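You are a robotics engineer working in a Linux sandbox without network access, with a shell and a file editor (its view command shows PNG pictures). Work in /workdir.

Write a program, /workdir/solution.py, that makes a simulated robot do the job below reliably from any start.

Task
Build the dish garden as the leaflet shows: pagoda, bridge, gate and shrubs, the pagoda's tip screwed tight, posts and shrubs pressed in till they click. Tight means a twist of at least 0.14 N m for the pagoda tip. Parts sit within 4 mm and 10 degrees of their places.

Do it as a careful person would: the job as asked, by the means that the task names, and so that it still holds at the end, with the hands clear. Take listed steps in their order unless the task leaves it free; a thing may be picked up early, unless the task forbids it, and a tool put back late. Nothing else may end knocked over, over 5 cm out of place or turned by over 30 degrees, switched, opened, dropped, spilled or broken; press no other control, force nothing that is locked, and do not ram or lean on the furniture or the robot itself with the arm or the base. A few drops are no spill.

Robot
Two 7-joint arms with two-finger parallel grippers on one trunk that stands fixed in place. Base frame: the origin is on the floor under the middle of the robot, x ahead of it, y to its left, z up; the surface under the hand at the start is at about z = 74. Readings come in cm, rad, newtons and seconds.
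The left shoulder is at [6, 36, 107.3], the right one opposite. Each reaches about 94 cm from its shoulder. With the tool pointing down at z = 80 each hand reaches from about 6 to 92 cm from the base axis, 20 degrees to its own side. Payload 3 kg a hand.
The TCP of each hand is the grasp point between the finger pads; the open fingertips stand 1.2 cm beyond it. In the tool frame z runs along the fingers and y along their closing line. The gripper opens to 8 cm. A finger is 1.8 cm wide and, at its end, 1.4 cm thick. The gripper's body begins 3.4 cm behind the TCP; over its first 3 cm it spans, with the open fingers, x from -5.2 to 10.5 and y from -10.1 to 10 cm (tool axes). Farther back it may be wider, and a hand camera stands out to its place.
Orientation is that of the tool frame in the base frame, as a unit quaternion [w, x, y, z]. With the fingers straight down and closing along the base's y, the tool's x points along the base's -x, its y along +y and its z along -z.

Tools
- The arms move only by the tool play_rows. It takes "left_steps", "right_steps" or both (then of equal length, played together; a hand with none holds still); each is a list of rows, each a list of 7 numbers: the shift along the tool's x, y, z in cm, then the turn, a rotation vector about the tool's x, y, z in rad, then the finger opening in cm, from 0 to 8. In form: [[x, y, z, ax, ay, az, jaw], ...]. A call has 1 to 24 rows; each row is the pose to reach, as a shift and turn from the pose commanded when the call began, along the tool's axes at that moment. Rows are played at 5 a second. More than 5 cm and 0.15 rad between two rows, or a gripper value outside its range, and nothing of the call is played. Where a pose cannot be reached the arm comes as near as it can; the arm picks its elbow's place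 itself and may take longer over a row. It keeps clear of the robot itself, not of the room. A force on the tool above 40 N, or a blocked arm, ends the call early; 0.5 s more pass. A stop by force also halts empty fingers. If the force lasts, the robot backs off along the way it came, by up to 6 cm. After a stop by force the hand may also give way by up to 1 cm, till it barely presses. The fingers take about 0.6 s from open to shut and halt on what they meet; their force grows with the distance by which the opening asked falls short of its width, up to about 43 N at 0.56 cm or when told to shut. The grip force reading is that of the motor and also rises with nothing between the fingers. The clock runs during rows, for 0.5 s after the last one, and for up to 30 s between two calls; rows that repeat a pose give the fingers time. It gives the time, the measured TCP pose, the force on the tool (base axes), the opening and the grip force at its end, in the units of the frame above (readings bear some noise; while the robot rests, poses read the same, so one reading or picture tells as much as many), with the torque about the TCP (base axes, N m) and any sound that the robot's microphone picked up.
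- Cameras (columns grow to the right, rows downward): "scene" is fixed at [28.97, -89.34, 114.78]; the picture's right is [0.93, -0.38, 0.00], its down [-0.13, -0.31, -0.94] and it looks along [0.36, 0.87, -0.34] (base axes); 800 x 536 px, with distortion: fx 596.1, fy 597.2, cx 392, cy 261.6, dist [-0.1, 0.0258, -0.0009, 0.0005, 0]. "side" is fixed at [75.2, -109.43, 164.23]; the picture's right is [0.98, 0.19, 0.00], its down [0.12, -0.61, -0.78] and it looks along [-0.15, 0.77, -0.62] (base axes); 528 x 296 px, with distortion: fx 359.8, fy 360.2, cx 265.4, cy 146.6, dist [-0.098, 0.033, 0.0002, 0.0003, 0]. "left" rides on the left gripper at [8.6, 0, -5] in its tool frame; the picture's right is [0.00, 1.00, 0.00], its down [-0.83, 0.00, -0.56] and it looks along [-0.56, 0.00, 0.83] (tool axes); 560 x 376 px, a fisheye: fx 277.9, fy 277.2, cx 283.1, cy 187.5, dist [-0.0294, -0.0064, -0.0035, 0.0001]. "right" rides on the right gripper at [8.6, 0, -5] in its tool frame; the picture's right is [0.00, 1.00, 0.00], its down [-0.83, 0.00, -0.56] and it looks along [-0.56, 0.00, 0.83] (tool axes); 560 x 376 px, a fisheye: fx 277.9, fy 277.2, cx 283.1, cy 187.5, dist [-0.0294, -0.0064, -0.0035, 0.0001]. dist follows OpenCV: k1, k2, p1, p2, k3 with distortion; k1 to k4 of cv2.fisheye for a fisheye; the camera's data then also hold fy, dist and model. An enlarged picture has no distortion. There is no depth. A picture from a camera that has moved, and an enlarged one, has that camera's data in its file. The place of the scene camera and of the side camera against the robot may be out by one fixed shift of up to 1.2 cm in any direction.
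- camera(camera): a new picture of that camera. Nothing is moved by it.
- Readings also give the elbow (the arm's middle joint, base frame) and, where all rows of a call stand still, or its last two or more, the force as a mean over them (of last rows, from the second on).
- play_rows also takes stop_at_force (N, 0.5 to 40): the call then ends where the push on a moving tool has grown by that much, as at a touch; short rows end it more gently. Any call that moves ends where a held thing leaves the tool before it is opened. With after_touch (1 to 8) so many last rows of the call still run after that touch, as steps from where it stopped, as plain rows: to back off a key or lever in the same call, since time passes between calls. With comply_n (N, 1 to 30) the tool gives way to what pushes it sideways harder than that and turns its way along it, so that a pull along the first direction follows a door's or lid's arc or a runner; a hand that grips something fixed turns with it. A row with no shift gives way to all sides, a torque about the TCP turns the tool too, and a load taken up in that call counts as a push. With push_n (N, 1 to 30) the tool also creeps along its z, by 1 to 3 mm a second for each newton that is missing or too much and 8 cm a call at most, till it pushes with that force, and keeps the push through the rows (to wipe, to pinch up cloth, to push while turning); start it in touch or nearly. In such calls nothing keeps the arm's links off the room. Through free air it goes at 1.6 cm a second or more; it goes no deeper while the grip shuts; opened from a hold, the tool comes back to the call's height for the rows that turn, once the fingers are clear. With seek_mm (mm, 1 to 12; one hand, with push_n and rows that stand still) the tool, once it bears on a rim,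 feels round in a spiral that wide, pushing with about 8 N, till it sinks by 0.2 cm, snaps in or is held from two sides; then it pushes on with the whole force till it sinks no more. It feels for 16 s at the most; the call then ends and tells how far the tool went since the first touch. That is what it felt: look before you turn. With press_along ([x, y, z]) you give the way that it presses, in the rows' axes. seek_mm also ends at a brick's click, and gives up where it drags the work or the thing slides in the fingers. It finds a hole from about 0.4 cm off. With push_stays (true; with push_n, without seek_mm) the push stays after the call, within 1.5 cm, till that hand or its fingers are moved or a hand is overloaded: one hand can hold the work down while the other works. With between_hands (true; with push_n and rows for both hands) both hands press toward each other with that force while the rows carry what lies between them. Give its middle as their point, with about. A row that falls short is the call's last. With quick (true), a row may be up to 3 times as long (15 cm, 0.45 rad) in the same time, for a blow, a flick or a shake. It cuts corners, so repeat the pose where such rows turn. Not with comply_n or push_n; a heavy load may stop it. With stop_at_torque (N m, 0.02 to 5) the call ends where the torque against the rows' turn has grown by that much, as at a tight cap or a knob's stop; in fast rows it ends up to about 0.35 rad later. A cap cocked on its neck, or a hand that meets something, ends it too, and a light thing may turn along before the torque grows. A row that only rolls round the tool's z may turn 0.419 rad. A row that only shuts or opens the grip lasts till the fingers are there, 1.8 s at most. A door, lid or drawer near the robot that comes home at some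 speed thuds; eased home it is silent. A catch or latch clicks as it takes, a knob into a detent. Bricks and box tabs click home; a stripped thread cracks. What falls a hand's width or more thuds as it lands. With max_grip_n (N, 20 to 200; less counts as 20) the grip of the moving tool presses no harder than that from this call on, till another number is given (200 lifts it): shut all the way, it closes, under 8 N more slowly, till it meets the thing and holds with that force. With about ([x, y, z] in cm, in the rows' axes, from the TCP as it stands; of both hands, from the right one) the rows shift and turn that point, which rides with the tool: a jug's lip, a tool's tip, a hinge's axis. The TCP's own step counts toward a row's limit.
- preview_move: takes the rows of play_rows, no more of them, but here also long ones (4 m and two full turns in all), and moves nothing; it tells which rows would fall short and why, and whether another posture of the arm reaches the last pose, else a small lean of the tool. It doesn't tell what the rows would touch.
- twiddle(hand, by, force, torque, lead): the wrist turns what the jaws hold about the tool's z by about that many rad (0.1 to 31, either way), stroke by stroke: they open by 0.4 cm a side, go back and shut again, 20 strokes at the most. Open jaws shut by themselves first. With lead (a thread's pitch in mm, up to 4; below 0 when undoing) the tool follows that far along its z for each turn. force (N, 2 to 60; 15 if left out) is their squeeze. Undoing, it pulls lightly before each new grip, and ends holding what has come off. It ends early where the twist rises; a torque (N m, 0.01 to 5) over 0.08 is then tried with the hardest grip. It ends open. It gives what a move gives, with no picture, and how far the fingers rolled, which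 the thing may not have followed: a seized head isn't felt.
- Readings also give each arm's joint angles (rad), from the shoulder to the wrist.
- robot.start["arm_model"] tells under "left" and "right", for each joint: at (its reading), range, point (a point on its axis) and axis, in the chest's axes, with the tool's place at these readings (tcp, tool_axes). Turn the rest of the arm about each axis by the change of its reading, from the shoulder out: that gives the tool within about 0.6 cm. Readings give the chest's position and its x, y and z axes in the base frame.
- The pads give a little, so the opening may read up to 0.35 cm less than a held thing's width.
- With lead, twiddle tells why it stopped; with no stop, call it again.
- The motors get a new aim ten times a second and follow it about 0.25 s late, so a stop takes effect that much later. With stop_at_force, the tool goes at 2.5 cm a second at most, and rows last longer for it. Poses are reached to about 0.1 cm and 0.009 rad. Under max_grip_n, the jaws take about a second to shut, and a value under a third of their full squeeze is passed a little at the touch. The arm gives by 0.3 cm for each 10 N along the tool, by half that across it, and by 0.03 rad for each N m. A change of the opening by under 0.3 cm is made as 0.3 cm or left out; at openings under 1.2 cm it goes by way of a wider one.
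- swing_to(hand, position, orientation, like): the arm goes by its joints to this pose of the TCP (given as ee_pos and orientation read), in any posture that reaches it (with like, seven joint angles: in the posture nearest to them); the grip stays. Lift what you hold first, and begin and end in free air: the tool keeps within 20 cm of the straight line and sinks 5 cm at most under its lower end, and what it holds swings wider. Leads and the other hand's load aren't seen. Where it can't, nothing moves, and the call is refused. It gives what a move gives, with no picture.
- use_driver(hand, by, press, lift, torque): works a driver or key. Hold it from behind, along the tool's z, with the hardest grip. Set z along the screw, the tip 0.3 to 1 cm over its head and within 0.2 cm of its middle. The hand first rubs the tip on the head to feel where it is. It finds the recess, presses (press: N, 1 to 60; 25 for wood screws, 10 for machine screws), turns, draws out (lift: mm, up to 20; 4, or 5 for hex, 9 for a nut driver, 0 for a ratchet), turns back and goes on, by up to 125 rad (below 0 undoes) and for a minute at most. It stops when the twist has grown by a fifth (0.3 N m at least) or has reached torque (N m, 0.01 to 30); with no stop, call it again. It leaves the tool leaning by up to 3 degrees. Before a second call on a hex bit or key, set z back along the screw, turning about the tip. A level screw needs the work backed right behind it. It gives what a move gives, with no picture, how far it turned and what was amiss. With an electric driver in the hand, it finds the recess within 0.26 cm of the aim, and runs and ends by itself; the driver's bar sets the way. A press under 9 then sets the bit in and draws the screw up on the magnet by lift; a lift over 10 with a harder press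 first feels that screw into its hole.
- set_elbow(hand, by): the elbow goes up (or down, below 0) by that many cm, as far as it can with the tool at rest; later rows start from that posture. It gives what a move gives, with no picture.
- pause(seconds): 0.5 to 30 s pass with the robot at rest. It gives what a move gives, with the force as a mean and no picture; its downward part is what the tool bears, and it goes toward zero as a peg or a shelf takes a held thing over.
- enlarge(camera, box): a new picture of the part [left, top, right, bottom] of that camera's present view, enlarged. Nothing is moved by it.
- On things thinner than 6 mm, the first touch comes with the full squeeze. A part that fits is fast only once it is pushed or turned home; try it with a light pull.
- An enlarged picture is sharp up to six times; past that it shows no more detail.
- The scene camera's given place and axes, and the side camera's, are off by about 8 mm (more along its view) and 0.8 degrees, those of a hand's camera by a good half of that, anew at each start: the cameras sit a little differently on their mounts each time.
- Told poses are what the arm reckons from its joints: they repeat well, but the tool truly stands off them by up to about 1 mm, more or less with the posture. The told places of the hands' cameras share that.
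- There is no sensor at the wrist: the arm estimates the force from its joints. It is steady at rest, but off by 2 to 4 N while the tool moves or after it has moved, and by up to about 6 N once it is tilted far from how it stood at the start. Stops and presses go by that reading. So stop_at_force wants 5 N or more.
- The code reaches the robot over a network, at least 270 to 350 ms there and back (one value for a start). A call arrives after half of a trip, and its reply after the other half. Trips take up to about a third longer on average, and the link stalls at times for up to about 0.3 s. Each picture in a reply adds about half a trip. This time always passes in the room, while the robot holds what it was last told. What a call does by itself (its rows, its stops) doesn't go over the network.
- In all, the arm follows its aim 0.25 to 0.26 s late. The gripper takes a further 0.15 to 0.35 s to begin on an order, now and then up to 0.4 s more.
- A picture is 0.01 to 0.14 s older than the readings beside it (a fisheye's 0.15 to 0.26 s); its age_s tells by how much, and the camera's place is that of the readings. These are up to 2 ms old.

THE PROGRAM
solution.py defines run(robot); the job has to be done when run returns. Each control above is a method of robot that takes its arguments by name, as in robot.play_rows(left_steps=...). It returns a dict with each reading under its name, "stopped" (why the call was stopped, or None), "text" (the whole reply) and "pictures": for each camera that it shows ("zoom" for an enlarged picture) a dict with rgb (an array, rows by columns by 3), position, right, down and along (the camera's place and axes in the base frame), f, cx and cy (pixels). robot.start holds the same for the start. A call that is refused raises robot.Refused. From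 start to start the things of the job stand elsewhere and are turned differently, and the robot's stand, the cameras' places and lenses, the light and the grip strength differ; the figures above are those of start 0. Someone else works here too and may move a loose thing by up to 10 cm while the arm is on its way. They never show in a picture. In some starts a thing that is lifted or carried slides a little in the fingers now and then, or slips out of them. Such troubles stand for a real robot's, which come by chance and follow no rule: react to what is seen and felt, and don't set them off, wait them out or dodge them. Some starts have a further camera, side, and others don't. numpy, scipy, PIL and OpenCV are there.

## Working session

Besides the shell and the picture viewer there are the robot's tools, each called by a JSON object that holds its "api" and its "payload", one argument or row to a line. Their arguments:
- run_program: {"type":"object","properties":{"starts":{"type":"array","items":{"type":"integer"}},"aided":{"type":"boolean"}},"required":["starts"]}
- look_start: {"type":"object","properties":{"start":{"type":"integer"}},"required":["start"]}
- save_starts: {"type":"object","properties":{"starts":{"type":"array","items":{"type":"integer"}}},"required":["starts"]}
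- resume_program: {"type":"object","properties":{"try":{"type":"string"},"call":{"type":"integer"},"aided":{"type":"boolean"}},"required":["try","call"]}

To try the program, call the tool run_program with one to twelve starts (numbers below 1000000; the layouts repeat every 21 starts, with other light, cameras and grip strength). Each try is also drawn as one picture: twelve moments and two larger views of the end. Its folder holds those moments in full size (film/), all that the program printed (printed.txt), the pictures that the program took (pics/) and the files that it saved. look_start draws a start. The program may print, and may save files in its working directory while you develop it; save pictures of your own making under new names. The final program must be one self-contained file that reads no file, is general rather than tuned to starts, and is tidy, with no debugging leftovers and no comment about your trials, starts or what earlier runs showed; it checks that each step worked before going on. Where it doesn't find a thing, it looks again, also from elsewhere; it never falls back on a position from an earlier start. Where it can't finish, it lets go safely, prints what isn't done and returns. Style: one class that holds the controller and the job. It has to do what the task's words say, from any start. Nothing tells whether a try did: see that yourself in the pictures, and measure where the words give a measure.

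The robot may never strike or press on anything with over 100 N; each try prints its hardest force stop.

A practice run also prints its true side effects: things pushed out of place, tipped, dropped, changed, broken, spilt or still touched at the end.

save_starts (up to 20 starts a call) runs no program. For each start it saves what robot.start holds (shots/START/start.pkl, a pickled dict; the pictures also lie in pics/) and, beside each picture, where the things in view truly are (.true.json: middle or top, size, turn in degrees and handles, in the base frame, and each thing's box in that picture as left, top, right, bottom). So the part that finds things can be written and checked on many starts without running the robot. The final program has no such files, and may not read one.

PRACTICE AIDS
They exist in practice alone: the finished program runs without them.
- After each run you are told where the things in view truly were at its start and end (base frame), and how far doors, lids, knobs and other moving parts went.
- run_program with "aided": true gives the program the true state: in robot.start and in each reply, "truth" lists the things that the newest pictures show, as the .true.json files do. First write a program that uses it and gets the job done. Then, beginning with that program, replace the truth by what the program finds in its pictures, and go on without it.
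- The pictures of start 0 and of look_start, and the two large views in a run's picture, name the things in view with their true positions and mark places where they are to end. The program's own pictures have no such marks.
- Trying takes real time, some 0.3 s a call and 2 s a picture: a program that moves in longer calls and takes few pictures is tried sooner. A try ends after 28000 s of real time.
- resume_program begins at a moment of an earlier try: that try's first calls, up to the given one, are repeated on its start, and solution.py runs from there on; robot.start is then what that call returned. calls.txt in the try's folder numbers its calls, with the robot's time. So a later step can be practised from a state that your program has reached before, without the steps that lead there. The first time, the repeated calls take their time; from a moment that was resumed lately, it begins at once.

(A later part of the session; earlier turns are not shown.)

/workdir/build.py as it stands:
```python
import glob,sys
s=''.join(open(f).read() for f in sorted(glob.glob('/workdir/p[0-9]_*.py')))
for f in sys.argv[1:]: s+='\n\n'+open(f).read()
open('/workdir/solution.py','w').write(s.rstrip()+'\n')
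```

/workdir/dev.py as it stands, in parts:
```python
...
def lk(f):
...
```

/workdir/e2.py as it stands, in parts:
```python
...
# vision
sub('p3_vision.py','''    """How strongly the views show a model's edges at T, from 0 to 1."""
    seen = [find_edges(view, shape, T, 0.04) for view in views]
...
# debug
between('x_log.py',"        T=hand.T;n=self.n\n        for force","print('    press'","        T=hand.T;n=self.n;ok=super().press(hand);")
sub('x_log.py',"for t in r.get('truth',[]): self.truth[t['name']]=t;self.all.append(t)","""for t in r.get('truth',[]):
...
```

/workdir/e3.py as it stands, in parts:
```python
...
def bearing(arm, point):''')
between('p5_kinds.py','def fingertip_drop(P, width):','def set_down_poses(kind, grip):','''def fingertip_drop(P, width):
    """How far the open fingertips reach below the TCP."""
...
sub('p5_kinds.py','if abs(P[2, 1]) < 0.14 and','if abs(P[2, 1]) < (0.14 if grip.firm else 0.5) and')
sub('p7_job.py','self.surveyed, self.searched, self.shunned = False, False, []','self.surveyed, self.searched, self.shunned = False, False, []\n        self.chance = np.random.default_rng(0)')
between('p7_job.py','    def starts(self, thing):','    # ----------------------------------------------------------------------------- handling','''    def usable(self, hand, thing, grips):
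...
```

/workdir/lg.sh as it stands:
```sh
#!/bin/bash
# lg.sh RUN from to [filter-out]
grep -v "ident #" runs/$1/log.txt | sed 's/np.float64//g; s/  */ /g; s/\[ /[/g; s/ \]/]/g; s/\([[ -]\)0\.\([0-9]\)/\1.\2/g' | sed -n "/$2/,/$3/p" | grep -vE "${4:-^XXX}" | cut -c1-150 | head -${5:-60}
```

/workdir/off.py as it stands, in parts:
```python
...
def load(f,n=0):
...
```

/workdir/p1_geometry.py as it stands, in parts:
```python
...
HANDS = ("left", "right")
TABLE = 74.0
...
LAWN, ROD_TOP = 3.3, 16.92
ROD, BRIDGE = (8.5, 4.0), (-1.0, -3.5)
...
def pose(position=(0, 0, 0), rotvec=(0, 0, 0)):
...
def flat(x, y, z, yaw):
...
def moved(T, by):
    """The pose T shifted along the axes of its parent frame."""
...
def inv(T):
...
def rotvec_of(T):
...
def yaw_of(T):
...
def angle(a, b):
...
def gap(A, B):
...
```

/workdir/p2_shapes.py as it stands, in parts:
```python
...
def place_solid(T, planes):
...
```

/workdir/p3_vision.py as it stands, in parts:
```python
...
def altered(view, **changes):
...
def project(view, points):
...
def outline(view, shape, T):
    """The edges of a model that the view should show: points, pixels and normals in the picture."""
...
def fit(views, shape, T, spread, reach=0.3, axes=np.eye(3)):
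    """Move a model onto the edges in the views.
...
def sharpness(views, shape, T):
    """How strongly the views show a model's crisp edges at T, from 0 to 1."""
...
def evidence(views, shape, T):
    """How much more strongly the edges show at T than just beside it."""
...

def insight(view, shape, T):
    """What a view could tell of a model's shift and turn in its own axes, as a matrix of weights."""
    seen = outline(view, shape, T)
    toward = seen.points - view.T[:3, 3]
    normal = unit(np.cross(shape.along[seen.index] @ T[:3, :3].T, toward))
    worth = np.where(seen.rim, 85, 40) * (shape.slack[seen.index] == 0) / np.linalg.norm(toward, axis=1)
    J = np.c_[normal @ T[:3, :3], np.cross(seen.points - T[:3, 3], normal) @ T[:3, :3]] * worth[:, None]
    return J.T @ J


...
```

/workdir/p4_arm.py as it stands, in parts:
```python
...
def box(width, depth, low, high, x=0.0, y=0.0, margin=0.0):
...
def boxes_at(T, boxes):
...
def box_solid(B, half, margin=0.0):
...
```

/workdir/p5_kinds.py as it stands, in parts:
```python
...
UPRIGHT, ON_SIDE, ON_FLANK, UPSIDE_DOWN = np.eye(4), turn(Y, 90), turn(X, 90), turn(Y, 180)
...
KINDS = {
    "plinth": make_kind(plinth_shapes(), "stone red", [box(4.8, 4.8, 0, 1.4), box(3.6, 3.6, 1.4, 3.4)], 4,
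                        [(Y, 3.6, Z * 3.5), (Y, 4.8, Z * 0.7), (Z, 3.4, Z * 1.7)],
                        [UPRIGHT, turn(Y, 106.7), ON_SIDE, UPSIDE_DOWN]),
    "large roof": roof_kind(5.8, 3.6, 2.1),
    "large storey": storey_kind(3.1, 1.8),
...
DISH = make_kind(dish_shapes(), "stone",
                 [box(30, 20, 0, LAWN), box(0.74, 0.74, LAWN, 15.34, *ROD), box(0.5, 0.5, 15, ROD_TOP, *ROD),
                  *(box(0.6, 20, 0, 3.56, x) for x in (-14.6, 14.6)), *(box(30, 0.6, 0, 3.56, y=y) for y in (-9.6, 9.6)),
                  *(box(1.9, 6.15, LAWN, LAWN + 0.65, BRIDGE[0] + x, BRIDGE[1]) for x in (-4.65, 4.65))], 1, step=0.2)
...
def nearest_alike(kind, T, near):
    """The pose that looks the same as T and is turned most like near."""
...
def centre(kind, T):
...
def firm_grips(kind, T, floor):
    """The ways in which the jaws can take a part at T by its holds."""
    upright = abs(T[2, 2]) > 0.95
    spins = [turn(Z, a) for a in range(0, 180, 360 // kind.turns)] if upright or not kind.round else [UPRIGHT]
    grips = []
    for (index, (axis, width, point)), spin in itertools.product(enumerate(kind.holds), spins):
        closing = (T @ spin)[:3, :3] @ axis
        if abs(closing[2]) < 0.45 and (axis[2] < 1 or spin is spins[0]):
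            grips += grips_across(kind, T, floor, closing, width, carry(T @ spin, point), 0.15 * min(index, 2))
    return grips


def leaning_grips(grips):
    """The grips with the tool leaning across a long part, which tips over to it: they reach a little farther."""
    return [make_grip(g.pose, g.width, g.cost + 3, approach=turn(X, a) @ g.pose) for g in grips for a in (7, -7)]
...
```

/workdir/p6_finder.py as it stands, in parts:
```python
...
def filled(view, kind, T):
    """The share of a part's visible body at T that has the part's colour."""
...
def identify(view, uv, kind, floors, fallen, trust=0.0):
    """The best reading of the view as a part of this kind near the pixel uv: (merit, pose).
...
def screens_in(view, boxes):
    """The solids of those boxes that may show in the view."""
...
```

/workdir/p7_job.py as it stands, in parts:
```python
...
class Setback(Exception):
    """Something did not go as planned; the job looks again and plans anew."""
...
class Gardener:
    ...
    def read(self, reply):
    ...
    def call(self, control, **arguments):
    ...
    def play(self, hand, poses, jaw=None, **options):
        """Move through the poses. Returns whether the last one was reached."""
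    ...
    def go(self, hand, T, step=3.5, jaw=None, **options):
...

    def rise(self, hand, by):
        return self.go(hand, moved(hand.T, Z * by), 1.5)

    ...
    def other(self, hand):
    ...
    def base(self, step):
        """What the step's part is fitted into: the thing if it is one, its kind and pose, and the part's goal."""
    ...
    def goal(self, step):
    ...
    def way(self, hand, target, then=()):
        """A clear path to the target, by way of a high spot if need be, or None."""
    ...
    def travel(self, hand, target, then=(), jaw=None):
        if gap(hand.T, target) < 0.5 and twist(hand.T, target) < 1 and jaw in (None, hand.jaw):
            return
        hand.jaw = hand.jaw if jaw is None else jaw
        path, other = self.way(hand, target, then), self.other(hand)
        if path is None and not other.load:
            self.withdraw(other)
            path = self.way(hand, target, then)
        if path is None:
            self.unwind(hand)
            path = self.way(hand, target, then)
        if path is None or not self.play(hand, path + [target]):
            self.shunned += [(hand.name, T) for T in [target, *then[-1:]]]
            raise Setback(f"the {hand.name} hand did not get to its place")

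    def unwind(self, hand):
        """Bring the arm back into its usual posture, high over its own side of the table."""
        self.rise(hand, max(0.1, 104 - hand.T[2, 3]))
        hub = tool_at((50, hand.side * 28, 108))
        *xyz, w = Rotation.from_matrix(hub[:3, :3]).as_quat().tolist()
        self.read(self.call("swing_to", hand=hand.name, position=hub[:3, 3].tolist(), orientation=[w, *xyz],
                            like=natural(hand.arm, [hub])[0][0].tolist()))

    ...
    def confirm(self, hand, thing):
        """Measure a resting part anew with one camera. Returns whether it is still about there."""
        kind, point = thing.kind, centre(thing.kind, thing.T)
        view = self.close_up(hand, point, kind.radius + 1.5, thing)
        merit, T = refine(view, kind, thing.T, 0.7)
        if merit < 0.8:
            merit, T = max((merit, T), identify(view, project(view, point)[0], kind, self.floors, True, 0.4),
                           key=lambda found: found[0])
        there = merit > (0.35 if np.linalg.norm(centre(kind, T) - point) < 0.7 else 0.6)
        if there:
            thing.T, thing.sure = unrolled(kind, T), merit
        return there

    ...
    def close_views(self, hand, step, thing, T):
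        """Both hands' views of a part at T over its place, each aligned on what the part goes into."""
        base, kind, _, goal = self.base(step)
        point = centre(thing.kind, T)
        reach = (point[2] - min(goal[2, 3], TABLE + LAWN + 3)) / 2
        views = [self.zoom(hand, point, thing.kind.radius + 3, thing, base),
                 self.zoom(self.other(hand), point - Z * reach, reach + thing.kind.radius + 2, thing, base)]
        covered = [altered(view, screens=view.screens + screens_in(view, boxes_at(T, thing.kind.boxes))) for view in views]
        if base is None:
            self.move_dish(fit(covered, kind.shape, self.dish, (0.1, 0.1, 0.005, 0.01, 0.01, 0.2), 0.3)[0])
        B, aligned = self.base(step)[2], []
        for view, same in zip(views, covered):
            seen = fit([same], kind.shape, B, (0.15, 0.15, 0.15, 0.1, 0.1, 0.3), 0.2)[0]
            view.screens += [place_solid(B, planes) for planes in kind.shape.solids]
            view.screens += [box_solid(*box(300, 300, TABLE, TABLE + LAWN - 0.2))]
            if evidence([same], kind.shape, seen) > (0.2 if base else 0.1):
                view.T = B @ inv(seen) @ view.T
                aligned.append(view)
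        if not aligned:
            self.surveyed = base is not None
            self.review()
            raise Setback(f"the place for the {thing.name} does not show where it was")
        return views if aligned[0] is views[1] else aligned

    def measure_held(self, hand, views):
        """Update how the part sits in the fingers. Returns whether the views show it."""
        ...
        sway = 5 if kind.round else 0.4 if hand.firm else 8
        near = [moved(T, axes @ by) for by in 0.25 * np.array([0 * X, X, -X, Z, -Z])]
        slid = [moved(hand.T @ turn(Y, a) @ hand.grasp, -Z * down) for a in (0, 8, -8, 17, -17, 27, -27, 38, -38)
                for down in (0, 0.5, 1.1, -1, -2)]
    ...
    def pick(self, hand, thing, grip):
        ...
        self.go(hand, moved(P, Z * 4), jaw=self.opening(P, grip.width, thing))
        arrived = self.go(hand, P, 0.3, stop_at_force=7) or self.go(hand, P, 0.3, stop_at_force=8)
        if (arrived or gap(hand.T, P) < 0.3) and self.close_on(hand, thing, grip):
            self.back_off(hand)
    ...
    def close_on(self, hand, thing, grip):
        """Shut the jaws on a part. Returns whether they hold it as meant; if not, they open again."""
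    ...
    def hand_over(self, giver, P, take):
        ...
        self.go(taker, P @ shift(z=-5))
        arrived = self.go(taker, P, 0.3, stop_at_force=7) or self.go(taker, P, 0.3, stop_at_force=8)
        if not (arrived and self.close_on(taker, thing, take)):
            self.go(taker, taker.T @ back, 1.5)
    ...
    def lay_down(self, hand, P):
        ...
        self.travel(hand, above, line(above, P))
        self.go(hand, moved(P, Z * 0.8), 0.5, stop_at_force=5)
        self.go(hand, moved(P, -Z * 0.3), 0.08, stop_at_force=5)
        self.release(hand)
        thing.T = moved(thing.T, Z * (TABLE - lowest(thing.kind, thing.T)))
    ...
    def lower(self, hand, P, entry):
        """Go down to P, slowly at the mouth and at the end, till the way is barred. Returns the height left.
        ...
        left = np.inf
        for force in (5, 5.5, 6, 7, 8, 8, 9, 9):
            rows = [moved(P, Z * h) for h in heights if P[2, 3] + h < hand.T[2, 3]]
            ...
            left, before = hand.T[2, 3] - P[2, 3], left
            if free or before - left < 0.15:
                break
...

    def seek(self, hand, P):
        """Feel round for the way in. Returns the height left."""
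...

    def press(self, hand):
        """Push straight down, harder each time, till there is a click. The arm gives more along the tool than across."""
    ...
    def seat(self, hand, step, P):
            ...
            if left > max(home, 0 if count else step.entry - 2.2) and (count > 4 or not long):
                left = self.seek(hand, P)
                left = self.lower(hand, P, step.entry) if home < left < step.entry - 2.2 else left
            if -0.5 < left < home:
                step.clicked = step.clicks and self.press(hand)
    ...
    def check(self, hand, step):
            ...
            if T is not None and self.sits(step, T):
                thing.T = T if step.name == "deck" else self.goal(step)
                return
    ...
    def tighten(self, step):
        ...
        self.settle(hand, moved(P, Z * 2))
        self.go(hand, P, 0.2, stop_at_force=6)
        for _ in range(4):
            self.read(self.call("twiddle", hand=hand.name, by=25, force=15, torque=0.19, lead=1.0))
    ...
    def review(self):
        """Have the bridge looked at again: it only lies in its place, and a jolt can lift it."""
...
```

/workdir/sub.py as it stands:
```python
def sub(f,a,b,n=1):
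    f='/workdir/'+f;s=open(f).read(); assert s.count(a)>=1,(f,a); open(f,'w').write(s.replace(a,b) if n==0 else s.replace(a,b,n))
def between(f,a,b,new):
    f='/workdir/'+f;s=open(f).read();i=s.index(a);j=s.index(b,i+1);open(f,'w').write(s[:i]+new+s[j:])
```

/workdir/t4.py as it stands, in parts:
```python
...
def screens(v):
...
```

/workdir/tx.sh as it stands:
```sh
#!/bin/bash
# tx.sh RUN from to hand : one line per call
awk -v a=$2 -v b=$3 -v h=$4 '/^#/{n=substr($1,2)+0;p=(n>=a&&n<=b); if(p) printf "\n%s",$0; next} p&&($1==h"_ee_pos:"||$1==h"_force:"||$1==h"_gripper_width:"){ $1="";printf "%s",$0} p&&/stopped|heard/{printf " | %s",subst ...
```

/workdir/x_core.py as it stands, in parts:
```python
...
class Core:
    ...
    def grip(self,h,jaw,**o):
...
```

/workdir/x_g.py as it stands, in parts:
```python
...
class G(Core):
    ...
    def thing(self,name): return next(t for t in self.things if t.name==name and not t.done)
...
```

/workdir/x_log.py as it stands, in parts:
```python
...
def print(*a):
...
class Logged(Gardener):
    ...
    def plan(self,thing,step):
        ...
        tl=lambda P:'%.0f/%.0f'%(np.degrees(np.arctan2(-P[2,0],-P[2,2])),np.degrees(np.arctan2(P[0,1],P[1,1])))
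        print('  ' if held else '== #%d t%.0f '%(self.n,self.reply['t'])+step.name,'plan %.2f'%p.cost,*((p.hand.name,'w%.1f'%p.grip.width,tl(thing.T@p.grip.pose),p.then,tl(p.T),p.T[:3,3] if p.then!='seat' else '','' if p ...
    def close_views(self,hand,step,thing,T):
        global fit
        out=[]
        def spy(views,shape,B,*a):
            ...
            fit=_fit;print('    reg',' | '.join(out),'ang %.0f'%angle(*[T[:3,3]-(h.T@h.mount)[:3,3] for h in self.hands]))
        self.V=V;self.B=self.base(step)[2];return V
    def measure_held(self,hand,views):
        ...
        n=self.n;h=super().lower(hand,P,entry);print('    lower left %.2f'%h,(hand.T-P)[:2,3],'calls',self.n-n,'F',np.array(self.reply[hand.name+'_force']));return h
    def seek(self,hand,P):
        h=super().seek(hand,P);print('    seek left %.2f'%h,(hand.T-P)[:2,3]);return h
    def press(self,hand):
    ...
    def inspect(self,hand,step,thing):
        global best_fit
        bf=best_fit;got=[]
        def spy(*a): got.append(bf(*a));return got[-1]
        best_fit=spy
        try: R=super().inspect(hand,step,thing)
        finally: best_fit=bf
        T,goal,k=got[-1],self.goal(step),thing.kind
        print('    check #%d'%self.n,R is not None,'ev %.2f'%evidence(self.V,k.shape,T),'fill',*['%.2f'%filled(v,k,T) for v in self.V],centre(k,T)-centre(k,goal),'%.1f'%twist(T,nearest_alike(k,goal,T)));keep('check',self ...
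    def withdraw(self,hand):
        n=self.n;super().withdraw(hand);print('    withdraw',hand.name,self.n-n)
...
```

View /workdir/v/a.png

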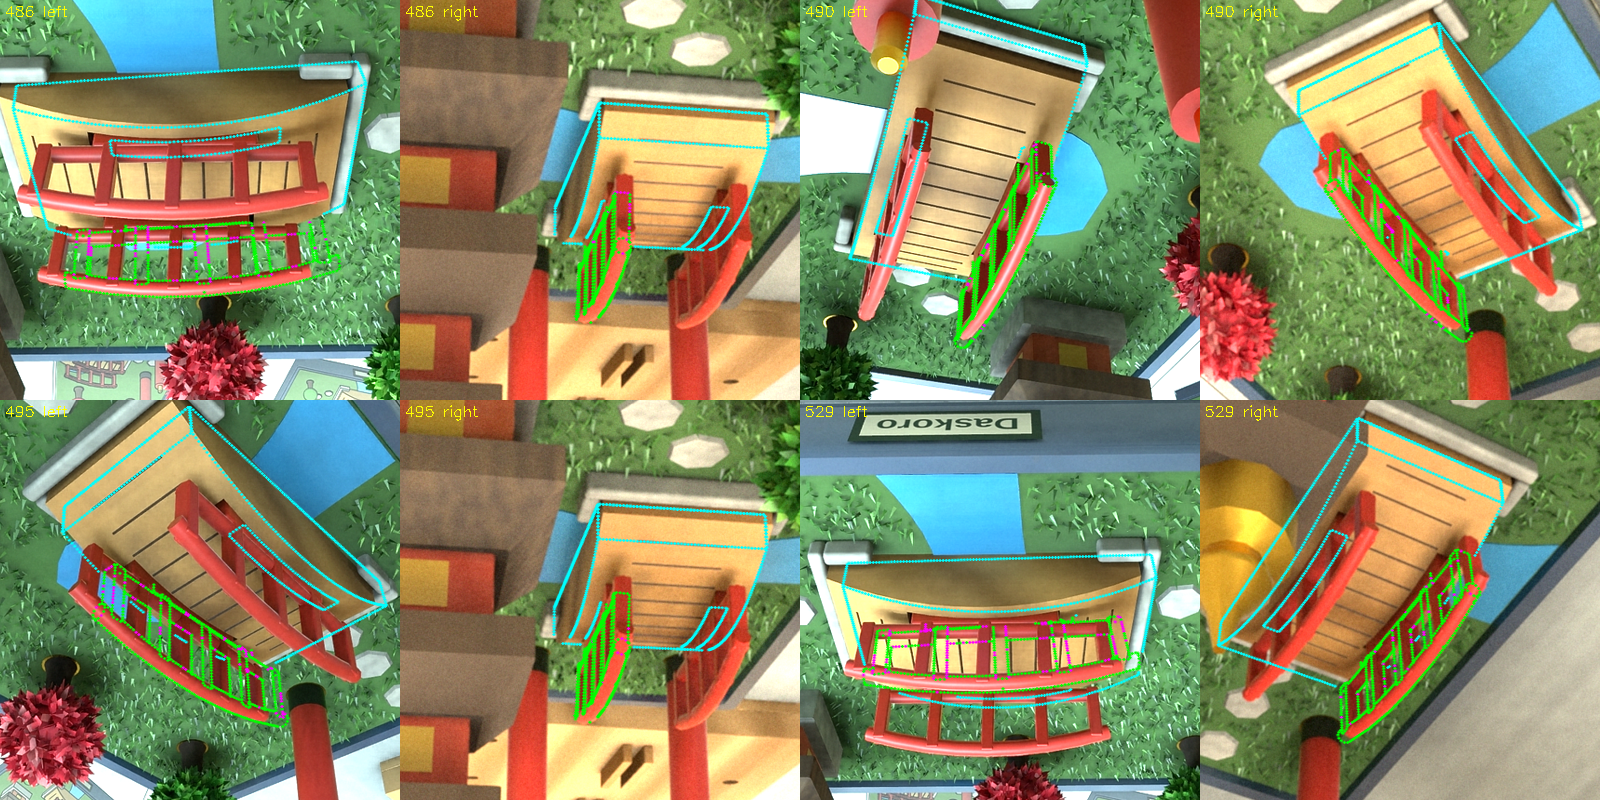

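```bash
cd /workdir && cat > t27.py <<'E'
from off import *
for r in sys.argv[1:]:
    out=[];last=None
    for f in sorted(glob.glob('runs/%s/s*_adv.pk'%r))[1:]:
        d=pickle.load(open(f,'rb'));D=d['dish'];i=d['steps'][7][0]
        if D is None: continue
        v=np.r_[D[:2,3],yaw_of(D)]
        if i is not None and d['things'][i][1] is not None: E=inv(D)@d['things'][i][1];v=np.r_[v,E[:3,3]-(*BRIDGE,LAWN),rotvec_of(nearest_alike(KINDS['deck'],E,np.eye(4)))*57.3]
        if last is None or len(v)!=len(last) or (abs(v-last)*np.array([1,1,.3,1,1,1,.1,.1,.1])[:len(v)]).max()>.07: out.append('#%d '%int(f.split('/s')[-1][:4])+' '.join('%.2f'%x for x in v));last=v
    print(r,*out,sep='\n ')
E
python3 t27.py 037_start20 037_start19; grep "TRUTH.*\(deck\|dish\)" runs/037_start20/log.txt
```

```text
037_start20
 #28 71.64 2.64 -89.41
 #79 71.56 2.77 -89.36
 #170 71.57 2.79 -89.10
 #260 71.71 2.80 -89.42 0.03 -0.03 -0.08 -0.07 0.11 -0.18
 #262 71.70 2.78 -89.46 0.11 0.01 -0.03 0.14 -0.11 -0.07
 #334 71.59 2.65 -89.42 0.11 0.01 -0.03 0.14 -0.11 -0.07
 #421 71.82 2.95 -89.31 0.11 0.01 -0.03 0.14 -0.11 -0.07
 #451 71.72 3.01 -89.23 0.11 0.01 -0.03 0.14 -0.11 -0.07
 #475 71.63 3.09 -89.25 0.11 0.01 -0.03 0.14 -0.11 -0.07
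 #479 71.60 3.15 -89.37 0.06 0.01 0.13 0.34 -5.58 0.02
 #509 71.73 3.23 -89.46 0.10 0.16 0.05 1.25 -1.14 0.33
 #544 71.54 3.23 -89.43 0.17 -0.01 -0.05 -1.38 1.73 3.30
 #560 71.67 3.25 -89.47 0.28 0.11 -0.24 -0.77 0.75 0.34
 #625 71.56 3.22 -89.43 0.28 0.11 -0.24 -0.77 0.75 0.34
037_start19
 #28 72.04 0.56 -91.13
 #80 72.05 0.63 -91.18
 #249 72.06 0.45 -91.10 -0.06 0.01 -0.00 0.19 -0.08 0.15
 #251 71.98 0.47 -91.08 -0.06 -0.02 -0.01 0.14 -0.13 0.17
 #367 71.97 0.63 -91.05 -0.06 -0.02 -0.01 0.14 -0.13 0.17
 #469 72.14 0.59 -91.03 -0.06 -0.02 -0.01 0.14 -0.13 0.17
 #494 72.15 0.48 -91.12 -0.06 -0.02 -0.01 0.14 -0.13 0.17
 #496 72.15 0.51 -91.21 0.08 -0.09 -0.01 0.24 -0.09 0.17
    TRUTH #251 bridge deck [50.7  2.3 79.1] -102.0 0
    TRUTH #253 bridge deck [68.   3.6 80.7] -90.0 0
    TRUTH #259 bridge deck [68.1  3.6 78.4] -89.0 0
```

```bash
cd /workdir && ./lg.sh 037_start20 "#334 " "check #477" "withdraw|stop \||confirm|TRUTH|press|^ plan|snap" 70 | cut -c1-100 | grep -v "^ held"; python3 zk.py 037_start20 4 400 7 $(ls runs/037_start20/k04[012]*{held,check}.pk | sed 's/.*k0//; s/_.*//' | sort | tail -4)
```

```text
(no output)
```

View /workdir/v/a.png

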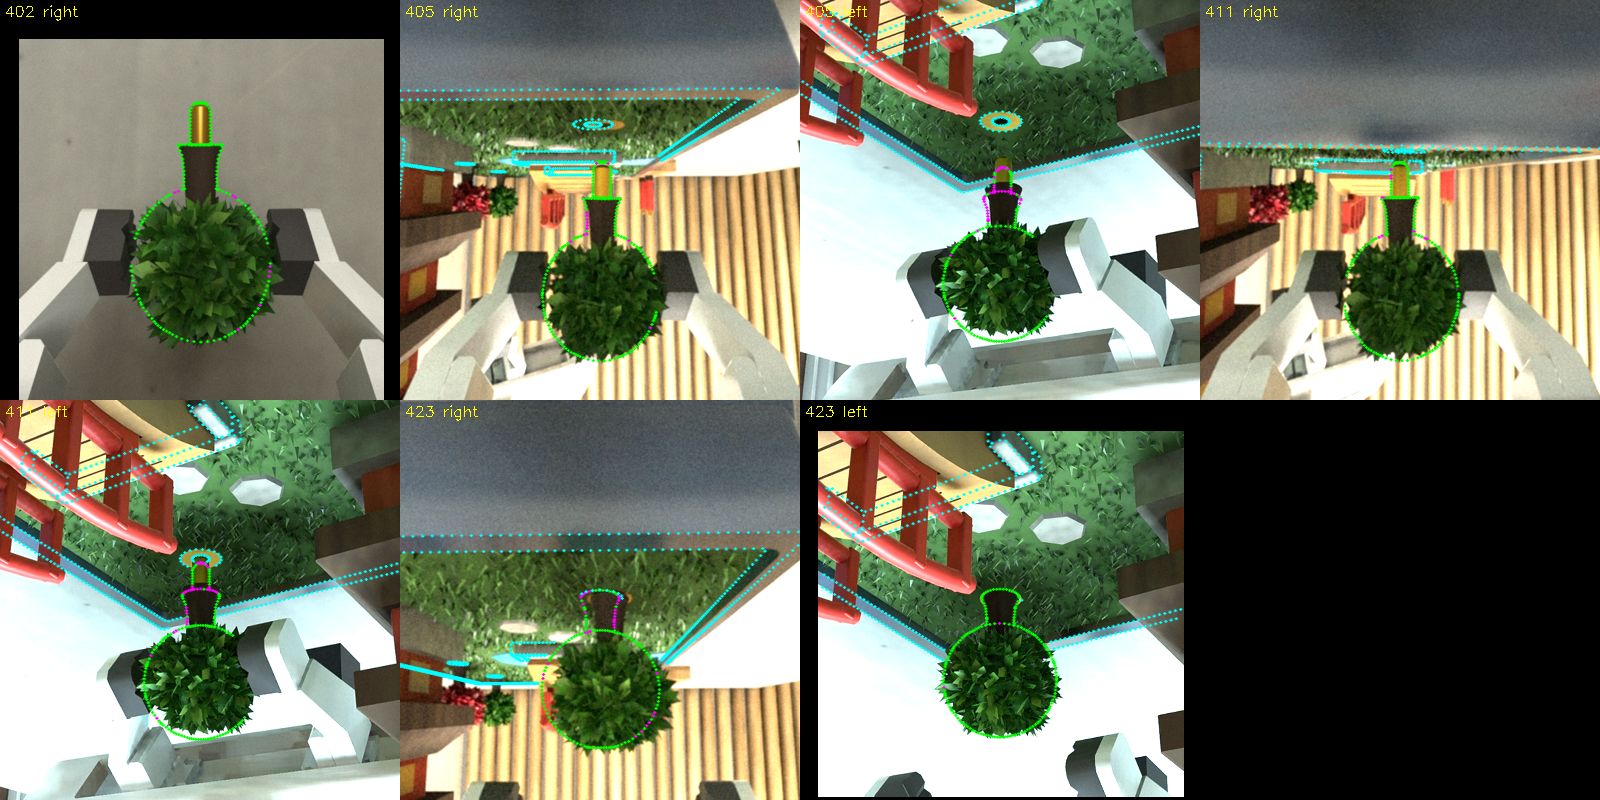

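```bash
cd /workdir && grep -n "def lk" -A8 dev.py; cat > t28.py <<'E'
from off import *
rows=[]
for r in sys.argv[1:]:
    A=sorted(glob.glob('runs/%s/s*_adv.pk'%r));d=pickle.load(open(A[1],'rb'));D=d['dish'];eyes={n:h['eye'] for n,h in zip(HANDS,d['hands'])};seen=set()
    for f in sorted(glob.glob('runs/%s/k*_held.pk'%r)):
        k=lk(f)
        if k.B is None or k.kind=='railing': continue
        key=(k.kind,tuple(np.round(k.T[:2,3]/3)))
        if key in seen: continue
        seen.add(key);p=centre(k.K,k.T0);out=[]
        for v in k.views:
            v.T=v.told@eyes[v.name];v.screens=v.screens[:-len(DISH.shape.solids)-1]+screens_in(v,boxes_at(k.T0,k.K.boxes))
            G=[D]+[moved(D,v.T[:3,:3]@(0.3*np.array(e))) for e in ((1,0,0),(-1,0,0),(0,1,0),(0,-1,0))]
            F=[fit([v],DISH.shape,g,(.15,.15,.15,.1,.1,.3),.2)[0] for g in G];S=[sharpness([v],DISH.shape,T) for T in F];j=np.argmax(np.array(S)+[.015,0,0,0,0])
            o=lambda T:((T@inv(D)@np.r_[p,1])[:3]-p).round(2)
            e0=evidence([v],DISH.shape,F[0]);rows.append((e0,np.linalg.norm(o(F[0]))))
            if e0<.13 or (j and np.linalg.norm(o(F[j])-o(F[0]))>.1): print(r[4:],f.split('/k')[-1][:4],k.kind,v.name,'own' if v is k.views[0] else 'oth','n',len(outline(v,DISH.shape,D).index),'e0 %.2f'%e0,o(F[0]),*(('-> %.2f'%evidence([v],DISH.shape,F[j]),o(F[j])) if j else ()))
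rows=np.array(rows);print(len(rows),np.percentile(rows,[10,50,90,100],axis=0).T)
E
python3 t28.py 037_start20 037_start16 037_start9 037_start19 037_start6 037_start18
```

```text
70:def lk(f):
71-    k=pickle.load(open(f,'rb'));V=[]
72-    for d in k['views']:
73-        v=SimpleNamespace(**d);v.rgb=cv2.imdecode(d['png'],1);v.smooth=cv2.GaussianBlur(v.rgb.astype(np.float32),(0,0),0.9);V.append(v)
74-    k['views']=V;k['K']=DISH if k['kind']=='dish' else KINDS.get(k['kind']);return SimpleNamespace(**k)
75-def kf(run,n): return sorted(glob.glob('/workdir/runs/%s*/k%04d_*.pk'%(run,n)))[0]
start20 0219 tip right own n 4 e0 0.11 [ 0.14 -0.04  0.04] -> 0.16 [ 0.15 -0.01  0.12]
start20 0326 red shrub left own n 408 e0 0.39 [ 0.09  0.01 -0.05] -> 0.60 [ 0.11  0.14 -0.14]
start20 0363 green shrub left own n 494 e0 0.31 [-0.06 -0.09 -0.1 ] -> 0.56 [ 0.04  0.17 -0.17]
start20 0574 lintel left own n 302 e0 0.38 [-0.11 -0.02 -0.02] -> 0.41 [ 0.23 -0.01 -0.09]
start16 0078 plinth right own n 1181 e0 -0.00 [-0.03 -0.06 -0.01] -> 0.32 [-0.33 -0.06 -0.05]
start16 0088 plinth right own n 1192 e0 -0.04 [-0.03 -0.05 -0.  ] -> 0.32 [-0.34 -0.05 -0.04]
start16 0329 large storey right own n 849 e0 0.04 [ 0.02 -0.04 -0.01] -> 0.47 [-0.27 -0.05 -0.05]
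start16 0347 medium roof right own n 1156 e0 -0.01 [ 0.03 -0.05 -0.01] -> 0.29 [-0.26 -0.05 -0.06]
start16 0383 small storey right own n 632 e0 0.09 [ 0.05 -0.03 -0.03] -> 0.58 [-0.24 -0.04 -0.06]
start6 0375 green shrub left own n 629 e0 0.30 [0.07 0.02 0.02] -> 0.32 [ 0.11  0.13 -0.13]
start6 0415 green shrub left own n 470 e0 0.27 [ 0.12  0.1  -0.13] -> 0.47 [-0.25  0.07 -0.26]
start18 0448 green shrub left own n 428 e0 0.31 [ 0.08  0.09 -0.08] -> 0.38 [-0.04  0.06 -0.19]
164 [[0.234 0.438 0.613 0.707]
 [0.04  0.08  0.14  0.203]]
```

```bash
cd /workdir && cat > e4.py <<'E'
from sub import *
between('p7_job.py','        covered = [altered(view','    def measure_held','''        aligned = []
        for view in views:
            same = [altered(view, screens=view.screens + screens_in(view, boxes_at(T, thing.kind.boxes)))]
            seen = best_fit(same, kind.shape, round_about(B, view.T, 0.3), (0.15, 0.15, 0.15, 0.1, 0.1, 0.3), 0.2)
            view.screens += [place_solid(B, planes) for planes in kind.shape.solids]
            view.screens += [box_solid(*box(300, 300, TABLE, TABLE + LAWN - 0.2))]
            if evidence(same, kind.shape, seen) > 0.18:
                view.T = B @ inv(seen) @ view.T
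                aligned.append(view)
        if not aligned:
            self.surveyed = base is not None
            self.review()
            raise Setback(f"the place for the {thing.name} does not show where it was")
        if aligned[0] is views[0]:
            return aligned
        seen = fit(views[:1], thing.kind.shape, T, (0.3, 0.3, 0.3, 3, 3, 3), 0.3)[0]
        views[0].T = fit(aligned, thing.kind.shape, seen, (0.15, 0.15, 0.15, 0, 0, 0), 0.3)[0] @ inv(seen) @ views[0].T
        return views

''')
sub('p7_job.py','''        base, kind, _, goal = self.base(step)
        point = centre(thing.kind, T)''','''        base, kind, B, goal = self.base(step)
        point = centre(thing.kind, T)''')
sub('p7_job.py','''        """Both hands' views of a part at T over its place, each aligned on what the part goes into."""''','''        """Both hands' views of a part at T over its place, each aligned on what the part goes into.

        If the near hand sees too little of that, its view is aligned on the part, as the other hand sees it.
        """''')
sub('p3_vision.py','def insight(view','''def round_about(T, axes, by):
    """The pose T, and the same moved either way along the x and y of the pose axes."""
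    return [T] + [moved(T, way * axes[:3, k]) for k in (0, 1) for way in (by, -by)]


def insight(view''')
sub('p7_job.py','''near = [moved(T, axes @ by) for by in 0.25 * np.array([0 * X, X, -X, Z, -Z])]''','''near = round_about(T, hand.T @ ON_FLANK, 0.25)''')
between('p7_job.py','    def seek(self, hand, P):','    def press(self','''    def seek(self, hand, P, entry, home):
        """Feel round for the way in and follow it, as long as that gets the part deeper. Returns the height left."""
        left = hand.T[2, 3] - P[2, 3]
        for _ in range(3):
            self.play(hand, [hand.T] * 3, push_n=8, seek_mm=2.5, press_along=(-hand.T[2, :3]).tolist())
            left, before = hand.T[2, 3] - P[2, 3], left
            if before - left > 5:
                left = self.lower(hand, moved(hand.T, -Z * left), entry)
            if left < home or before - left < 0.7:
                break
        return left

''')
sub('p7_job.py','''                left = self.seek(hand, P)
                left = self.lower(hand, P, step.entry) if home < left < step.entry - 2.2 else left
''','''                left = self.seek(hand, P, step.entry, home)
''')
sub('p7_job.py','''                thing.T = T if step.name == "deck" else self.goal(step)''','''                thing.T = flat(*T[:2, 3], self.goal(step)[2, 3], yaw_of(T)) if step.name == "deck" else self.goal(step)''')
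sub('x_log.py','''    def seek(self,hand,P):
        h=super().seek(hand,P)''','''    def seek(self,hand,P,*a):
        h=super().seek(hand,P,*a)''')
between('x_log.py','        global fit\n','        self.V=V','''        global best_fit
        out=[];bf=best_fit
        def spy(views,shape,B,*a):
            D=bf(views,shape,B,*a);out.append('%s %.2f %s'%(views[0].name[0],evidence(views,shape,D),(D@inv(B[0])@T-T)[:3,3]));return D
        best_fit=spy
        try: V=super().close_views(hand,step,thing,T)
        finally:
            best_fit=bf;print('    reg',' | '.join(out),'ang %.0f'%angle(*[T[:3,3]-(h.T@h.mount)[:3,3] for h in self.hands]))
''')
sub('x_log.py','tl(thing.T@p.grip.pose)','tl(thing.T@p.grip.approach)')
E
python3 e4.py; ./lg.sh 037_start20 "small roof plan" "tip plan" "withdraw|^ reg|^ held" 30;./lg.sh 037_start18 "green shrub plan" "post plan" "withdraw|^ reg|^ held|stop \|" 40
```

```text
== #172 t392 small roof plan .33 right w3.6 15/-164 seat 15/-1 .5s
 confirm #176 small roof .94 d [-.24 .14 0.] .2
 TRUTH #178 small roof [86.6 -31.4 74.8] 74.0 0
 LOSE #181 small roof [79.11 -35.55 74.85]
Trying again: the small roof was not caught.
 find_parts #186 []
== #186 t428 small roof plan .50 right w3.6 -28/106 seat -28/89 .3s
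 confirm #189 small roof .95 d [-.06 -.05 0.] .0
 TRUTH #193 small roof [86.6 -31.4 78.9] 74.0 0
 plan .10 right w3.5 -28/106 seat -28/89 .0s
 TRUTH #195 small roof [75.8 -5.5 93.1] 91.0 0
 lower left -.06 [.02 -.04] calls 3 F [-.9 -5.6 1.5]
 TRUTH #205 small roof [75.7 -5.7 88.8] 91.0 0
 check #208 True ev .46 fill .93 .84 [.05 .02 -.08] .3
== #208 t475 tip plan 1.42 right w2.1 0/-109 seat 90/-91 .5s
== #367 t874 green shrub plan 2.86 left w4.0 0/30 rest -0/30 [48.07 -3.62 75.89] 4.3s
== #367 t874 green shrub plan 7.82 left w4.1 -28/150 rest -28/18 [51.01 42.64 75.89] ROUGH 2.6s
 confirm #369 green shrub .98 d [.01 .06 0.] .1
 plan 2.77 left w3.9 -0/30 rest -1/30 [48.08 -3.62 75.79] 1.1s
 confirm #380 green shrub .98 d [.02 .09 0.] .4
== #380 t910 green shrub plan .72 left w4.0 -48/29 seat 42/103 1.4s
== #380 t910 green shrub plan 7.82 left w4.1 -28/150 rest -28/48 [48.19 18.05 75.89] ROUGH 2.4s
 confirm #383 green shrub .98 d [.08 -.12 -0.] .3
 plan .25 left w4.0 -48/30 seat 42/104 .0s
 lower left .17 [-.01 .07] calls 2 F [1.9 .6 2.5]
 #400 l [77.1 14.16 80.26] F [.7 3. 1.] w 3.99 | | snap
 press True calls 2 [-.02 -.02 -.18]
 check #404 True ev .70 fill .90 .85 [-.03 -0. -.02] 1.6
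== #404 t966 green shrub plan 8.07 left w4.1 -28/150 rest -28/18 [51.01 39.64 75.89] ROUGH 2.7s
 confirm #406 green shrub .97 d [-.15 .06 0.] .5
 TRUTH #410 green shrub [91.6 44.2 79.9] -12.0 90
 plan 2.94 left w4.5 -28/149 rest -30/18 [51.14 39.64 75.73] ROUGH 1.3s
 TRUTH #412 green shrub [53.1 39.6 83.] 108.0 91
 TRUTH #413 green shrub [50. 39. 79.7] 119.0 92
 TRUTH #414 green shrub [50. 39. 76.5] 119.0 92
 TRUTH #416 green shrub [50. 39. 75.9] 119.0 90
 confirm #418 green shrub .99 d [-.03 .03 0.] 1.7
== #418 t1003 green shrub plan .92 left w4.0 37/152 seat -53/118 1.1s
 confirm #422 green shrub .20 d [.12 .11 -0.] .1
 reident green shrub .49 [48.63 38.06 77.07] tilt 180
 LOSE #422 green shrub [49.99 38.98 75.89]
Trying again: the green shrub is no longer where it was.
 find_parts #426 []
== #426 t1028 green shrub plan .92 left w4.0 37/151 seat -53/118 1.5s
 confirm #429 green shrub .20 d [.09 .1 0.] .0
 reident green shrub .71 [50.2 39.21 76.34] tilt 112
 LOSE #433 green shrub [50.2 39.21 76.34]
Trying again: the green shrub was not caught.
 find_parts #437 []
== #437 t1056 green shrub plan 1.13 left w4.0 -48/-29 seat 42/-17 1.1s
 confirm #440 green shrub .98 d [.01 .07 -0.] .1
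 TRUTH #444 green shrub [50. 39. 80.] 119.0 90
 plan .80 left w4.0 -48/-29 seat 42/-16 .0s
 TRUTH #446 green shrub [66.2 -7.2 81.8] 107.0 0
 lower left .07 [-.02 -.02] calls 2 F [.1 .4 3.3]
```

```bash
cd /workdir && python3 - <<'E'
from sub import *
sub('p7_job.py','''            merit, T = max((merit, T), identify(view, project(view, point)[0], kind, self.floors, True, 0.4),
                           key=lambda found: found[0])''','''            crown = (kind.leafy * min(thing.sure, 0.8) * filled(view, kind, thing.T), thing.T)
            merit, T = max((merit, T), crown, identify(view, project(view, point)[0], kind, self.floors, True, 0.4),
                           key=lambda found: found[0])''')
E
./tx.sh 037_start18 430 433 left; ./lg.sh 037_start9 "green shrub plan" "post plan" "withdraw|^ reg|stop \||lower|press|check" 50; grep -B6 -A3 "swing_to was" runs/037_start20/log.txt | cut -c1-130
```

```text
#430  {} [51.17, 39.7, 79.92] [3.5, 1.1, 0.4] 6.04
#431  {'saf': 7} [51.17, 39.7, 79.8] [3.7, 0.9, 0.1] 6.04 | stopped in row 2 (left hand): the force on the tool changed by as much
#432  {'saf': 8} [51.25, 39.73, 79.74] [3.8, 1.9, 1.3] 6.04 | stopped in row 3 (left hand): the force on the tool changed by as much
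#433  {} [51.21, 39.72, 83.73] [5.4, 1.9, -1.2] 6.04

== #336 t866 green shrub plan 1.65 left w4.0 28/138 seat -62/-100 .8s
== #336 t866 green shrub plan 1.18 left w4.0 28/32 seat -62/-100 .6s
 confirm #338 green shrub .20 d [-.12 -.1 -0.] 5.5
 reident green shrub .67 [83.67 49.83 76.12] tilt 101
 TRUTH #341 green shrub [83.7 49.7 75.9] -121.0 90
 TRUTH #342 green shrub [83.8 49.6 79.7] -121.0 90
 held #343 False l .00 w 4.1 d(tool) [0. 0. 0.] [0. 0. 0.]
 plan .85 left w4.1 39/24 seat -62/-100 .0s
 TRUTH #344 green shrub [80.2 26.7 85.] -42.0 45
 TRUTH #345 green shrub [77.9 11. 81.6] 11.0 12
 held #347 True l .00 r .53 w 4.1 d(tool) [.3 -.35 .4] [2.91 9.84 5.63]
 held #353 True l .00 r .41 w 4.1 d(tool) [.01 0. .08] [-.09 1.85 .23]
 #363 l [77.75 11.28 80.37] F [7.1 -4.3 -5.2] w 3.98 | | snap
 TRUTH #364 green shrub [77.6 11.1 79.1] 10.0 0
 LAG #365 left [77.67 11.33 84.6] .25 1.3 [.35 .91 -.22 1.4 1.32 1.04 1.2]
== #367 t952 green shrub plan 1.38 left w4.0 28/138 seat -62/125 .8s
 LAG #368 right [58.39 6.97 111.43] 9.81 38.7 [.4 .42 .4 1.41 -.24 1.35 1.19]
 confirm #374 green shrub .20 d [.31 .04 -0.] 6.0
 reident green shrub .61 [59.14 36.35 76.12] tilt 101
Trying again: the green shrub needs another grip.
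== #374 t981 green shrub plan 2.58 left w4.0 37/100 seat -63/110 3.0s
 confirm #376 green shrub .62 d [.01 -.27 -0.] 17.3
 reident green shrub .98 [58.68 36.29 75.89] tilt 90
 held #381 True l .37 w 4.52 d(tool) [-.04 -.1 -.45] [6.3 -9.16 .75]
 plan 2.76 left w4.5 28/108 rest 11/147 [48.15 32.98 76.03] 1.3s
 confirm #387 green shrub .97 d [.36 .28 -0.] .7
== #387 t1018 green shrub plan .78 left w4.0 28/-179 seat -62/125 1.1s
 confirm #389 green shrub .20 d [.13 .03 0.] .4
 reident green shrub .63 [47.62 33.24 76.12] tilt 101
 held #395 True l .32 w 4.06 d(tool) [0. 1.32 -1.11] [-11.54 -21.05 -22.25]
 plan 3.78 left w4.1 39/175 rest 7/175 [53.94 45.62 76.13] 1.1s
 confirm #401 green shrub .40 d [1.39 .83 -0.] 22.2
 reident green shrub .98 [53.88 45.84 75.89] tilt 90
== #401 t1052 green shrub plan .76 left w4.0 28/177 seat -62/125 1.1s
 confirm #405 green shrub .20 d [.02 0. -0.] .3
 reident green shrub .51 [54.26 45.7 76.12] tilt 101
 LAG #410 left [55.54 45.98 79.92] .20 1.2 [-.05 .69 -.16 1.78 .09 1.35 -3.19]
 held #411 True l .47 w 4.1 d(tool) [1.66 -.06 1.45] [.61 39.91 1.16]
 plan .19 left w4.1 39/168 seat -23/124 .0s
 held #416 True l .08 r .19 w 4.1 d(tool) [.25 .19 -.05] [-2.16 .65 -.91]
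 held #422 True l .54 r .13 w 4.1 d(tool) [0. -.01 .3] [.15 1.99 .02]
 #429 l [64.44 -7.7 79.42] F [-.8 1. -.7] w 3.78 | it sank and bears again, or is held from two sid | the left tool went since the first touch: [.35, 
 seek left -1.07 [.49 1.2]
 held #432 False l -.04 r -.03 w 3.78 d(tool) [0. 0. 0.] [0. 0. 0.]
Trying again: the green shrub does not show clearly in the fingers.
 plan 16.08 left w3.8 -21/127 rest -30/30 [41. 6. 78.33] ROUGH 1.4s
 confirm #439 green shrub .10 d [-.98 .64 -0.] 17.9
 reident green shrub .80 [38.32 6.62 77.07] tilt 180
== #439 t1168 green shrub plan 6.70 left w4.0 -42/36 rest 32/-120 [46.38 1.07 75.89] 9.0s
 confirm #441 green shrub .96 d [.02 -0. 0.] .2
    TRUTH #430 gate post [57.4 40.3 83.3] 87.0 0
    held #431 True l 0.70 w 1.5 d(tool) [ 0.01  0.1  -0.07] [ 0.35 -0.07  0.  ]
   plan 0.00 left w1.5 -0/93 seat -0/-30   0.0s
    withdraw right 1
    UNWIND left [57.44 40.34 84.81] [ 0.87  0.5  -0.91  2.31  0.68  0.63 -2.17]
    TRUTH #433 gate post [ 57.5  40.4 102.5] 87.0 0
Trying again: swing_to was refused: it found no way there; nothing moved.
   plan 0.00 left w1.5 -0/93 seat -0/-30   0.0s
    withdraw right 1
    UNWIND left [ 57.45  40.43 104.09] [ 1.69  0.26 -1.83  2.21  0.29  1.01 -1.92]
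```

```bash
cd /workdir && cat > e5.py <<'E'
from sub import *
sub('p7_job.py','''    def rise(self, hand, by):''','''    def approach(self, hand, P):
        """Move gently to P. The force reading is rough, so a stop counts only if it comes twice, and not at the outset."""
        start = hand.T
        for force in (7, 8, 11, 15, 20):
            before = hand.T
            if self.go(hand, P, 0.3, stop_at_force=force) or gap(hand.T, P) < 0.3:
                return True
            if gap(hand.T, before) < 0.3 and gap(hand.T, start) > 0.8:
                break
        return False

    def rise(self, hand, by):''')
sub('p7_job.py','''        arrived = self.go(hand, P, 0.3, stop_at_force=7) or self.go(hand, P, 0.3, stop_at_force=8)
        if (arrived or gap(hand.T, P) < 0.3) and self.close_on(hand, thing, grip):''','''        if self.approach(hand, P) and self.close_on(hand, thing, grip):''')
sub('p7_job.py','''        arrived = self.go(taker, P, 0.3, stop_at_force=7) or self.go(taker, P, 0.3, stop_at_force=8)
        if not (arrived and self.close_on(taker, thing, take)):''','''        if not (self.approach(taker, P) and self.close_on(taker, thing, take)):''')
sub('p7_job.py','''        self.go(hand, moved(P, Z * 0.8), 0.5, stop_at_force=5)
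        self.go(hand, moved(P, -Z * 0.3), 0.08, stop_at_force=5)
''','''        self.approach(hand, moved(P, Z * 0.8))
        self.go(hand, moved(P, -Z * 0.3), 0.08, stop_at_force=5)
''')
sub('p7_job.py','for force in (5, 5.5, 6, 7, 8, 8, 9, 9):','for force in (5, 5.5, 6.5, 8, 9, 11, 13, 15):')
sub('p7_job.py','if free or before - left < 0.15:','if free or (before - left < 0.15 and left < entry + 0.25):')
sub('p7_job.py','''        self.go(hand, P, 0.2, stop_at_force=6)
''','''        self.approach(hand, P)
''')
between('p7_job.py','        path, other = self.way(hand, target, then), self.other(hand)','        if path is None or not self.play(hand, path + [target]):','''        path = self.way(hand, target, then)
        for remedy, whose in ((self.raise_elbow, hand), (self.withdraw, self.other(hand)), (self.unwind, hand)):
            if path is None and (whose is hand or not whose.load):
                remedy(whose)
                path = self.way(hand, target, then)
''')
sub('p7_job.py','''    def unwind(self, hand):''','''    def raise_elbow(self, hand):
        if abs(hand.joints[2]) > 0.3:
            self.read(self.call("set_elbow", hand=hand.name, by=25))

    def unwind(self, hand):''')
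sub('p5_kinds.py','''0.15 * min(index, 2))
    return grips
''','''0.15 * min(index, 2))
    for grip in grips:
        crown_hides_peg = kind.leafy and grip.pose[2, :3] @ (0.86, 0, -0.5) > 0.7
        grip.cost += 3 * crown_hides_peg
    return grips
''')
E
python3 e5.py && python3 build.py x_log.py && python3 t24.py 1 13
```

```text
start4 green shrub [94.4 42.3] cost 2.5 left w4.0 gc0.2 firm -42/178 lean0 [0.1 0.  0.1] seat path True 3s
start11 railing [87.9 33.5] cost 4.6 left w0.5 gc3.4 firm 15/91 lean7 [-1.3  0.2  2. ] seat path True 1s
```

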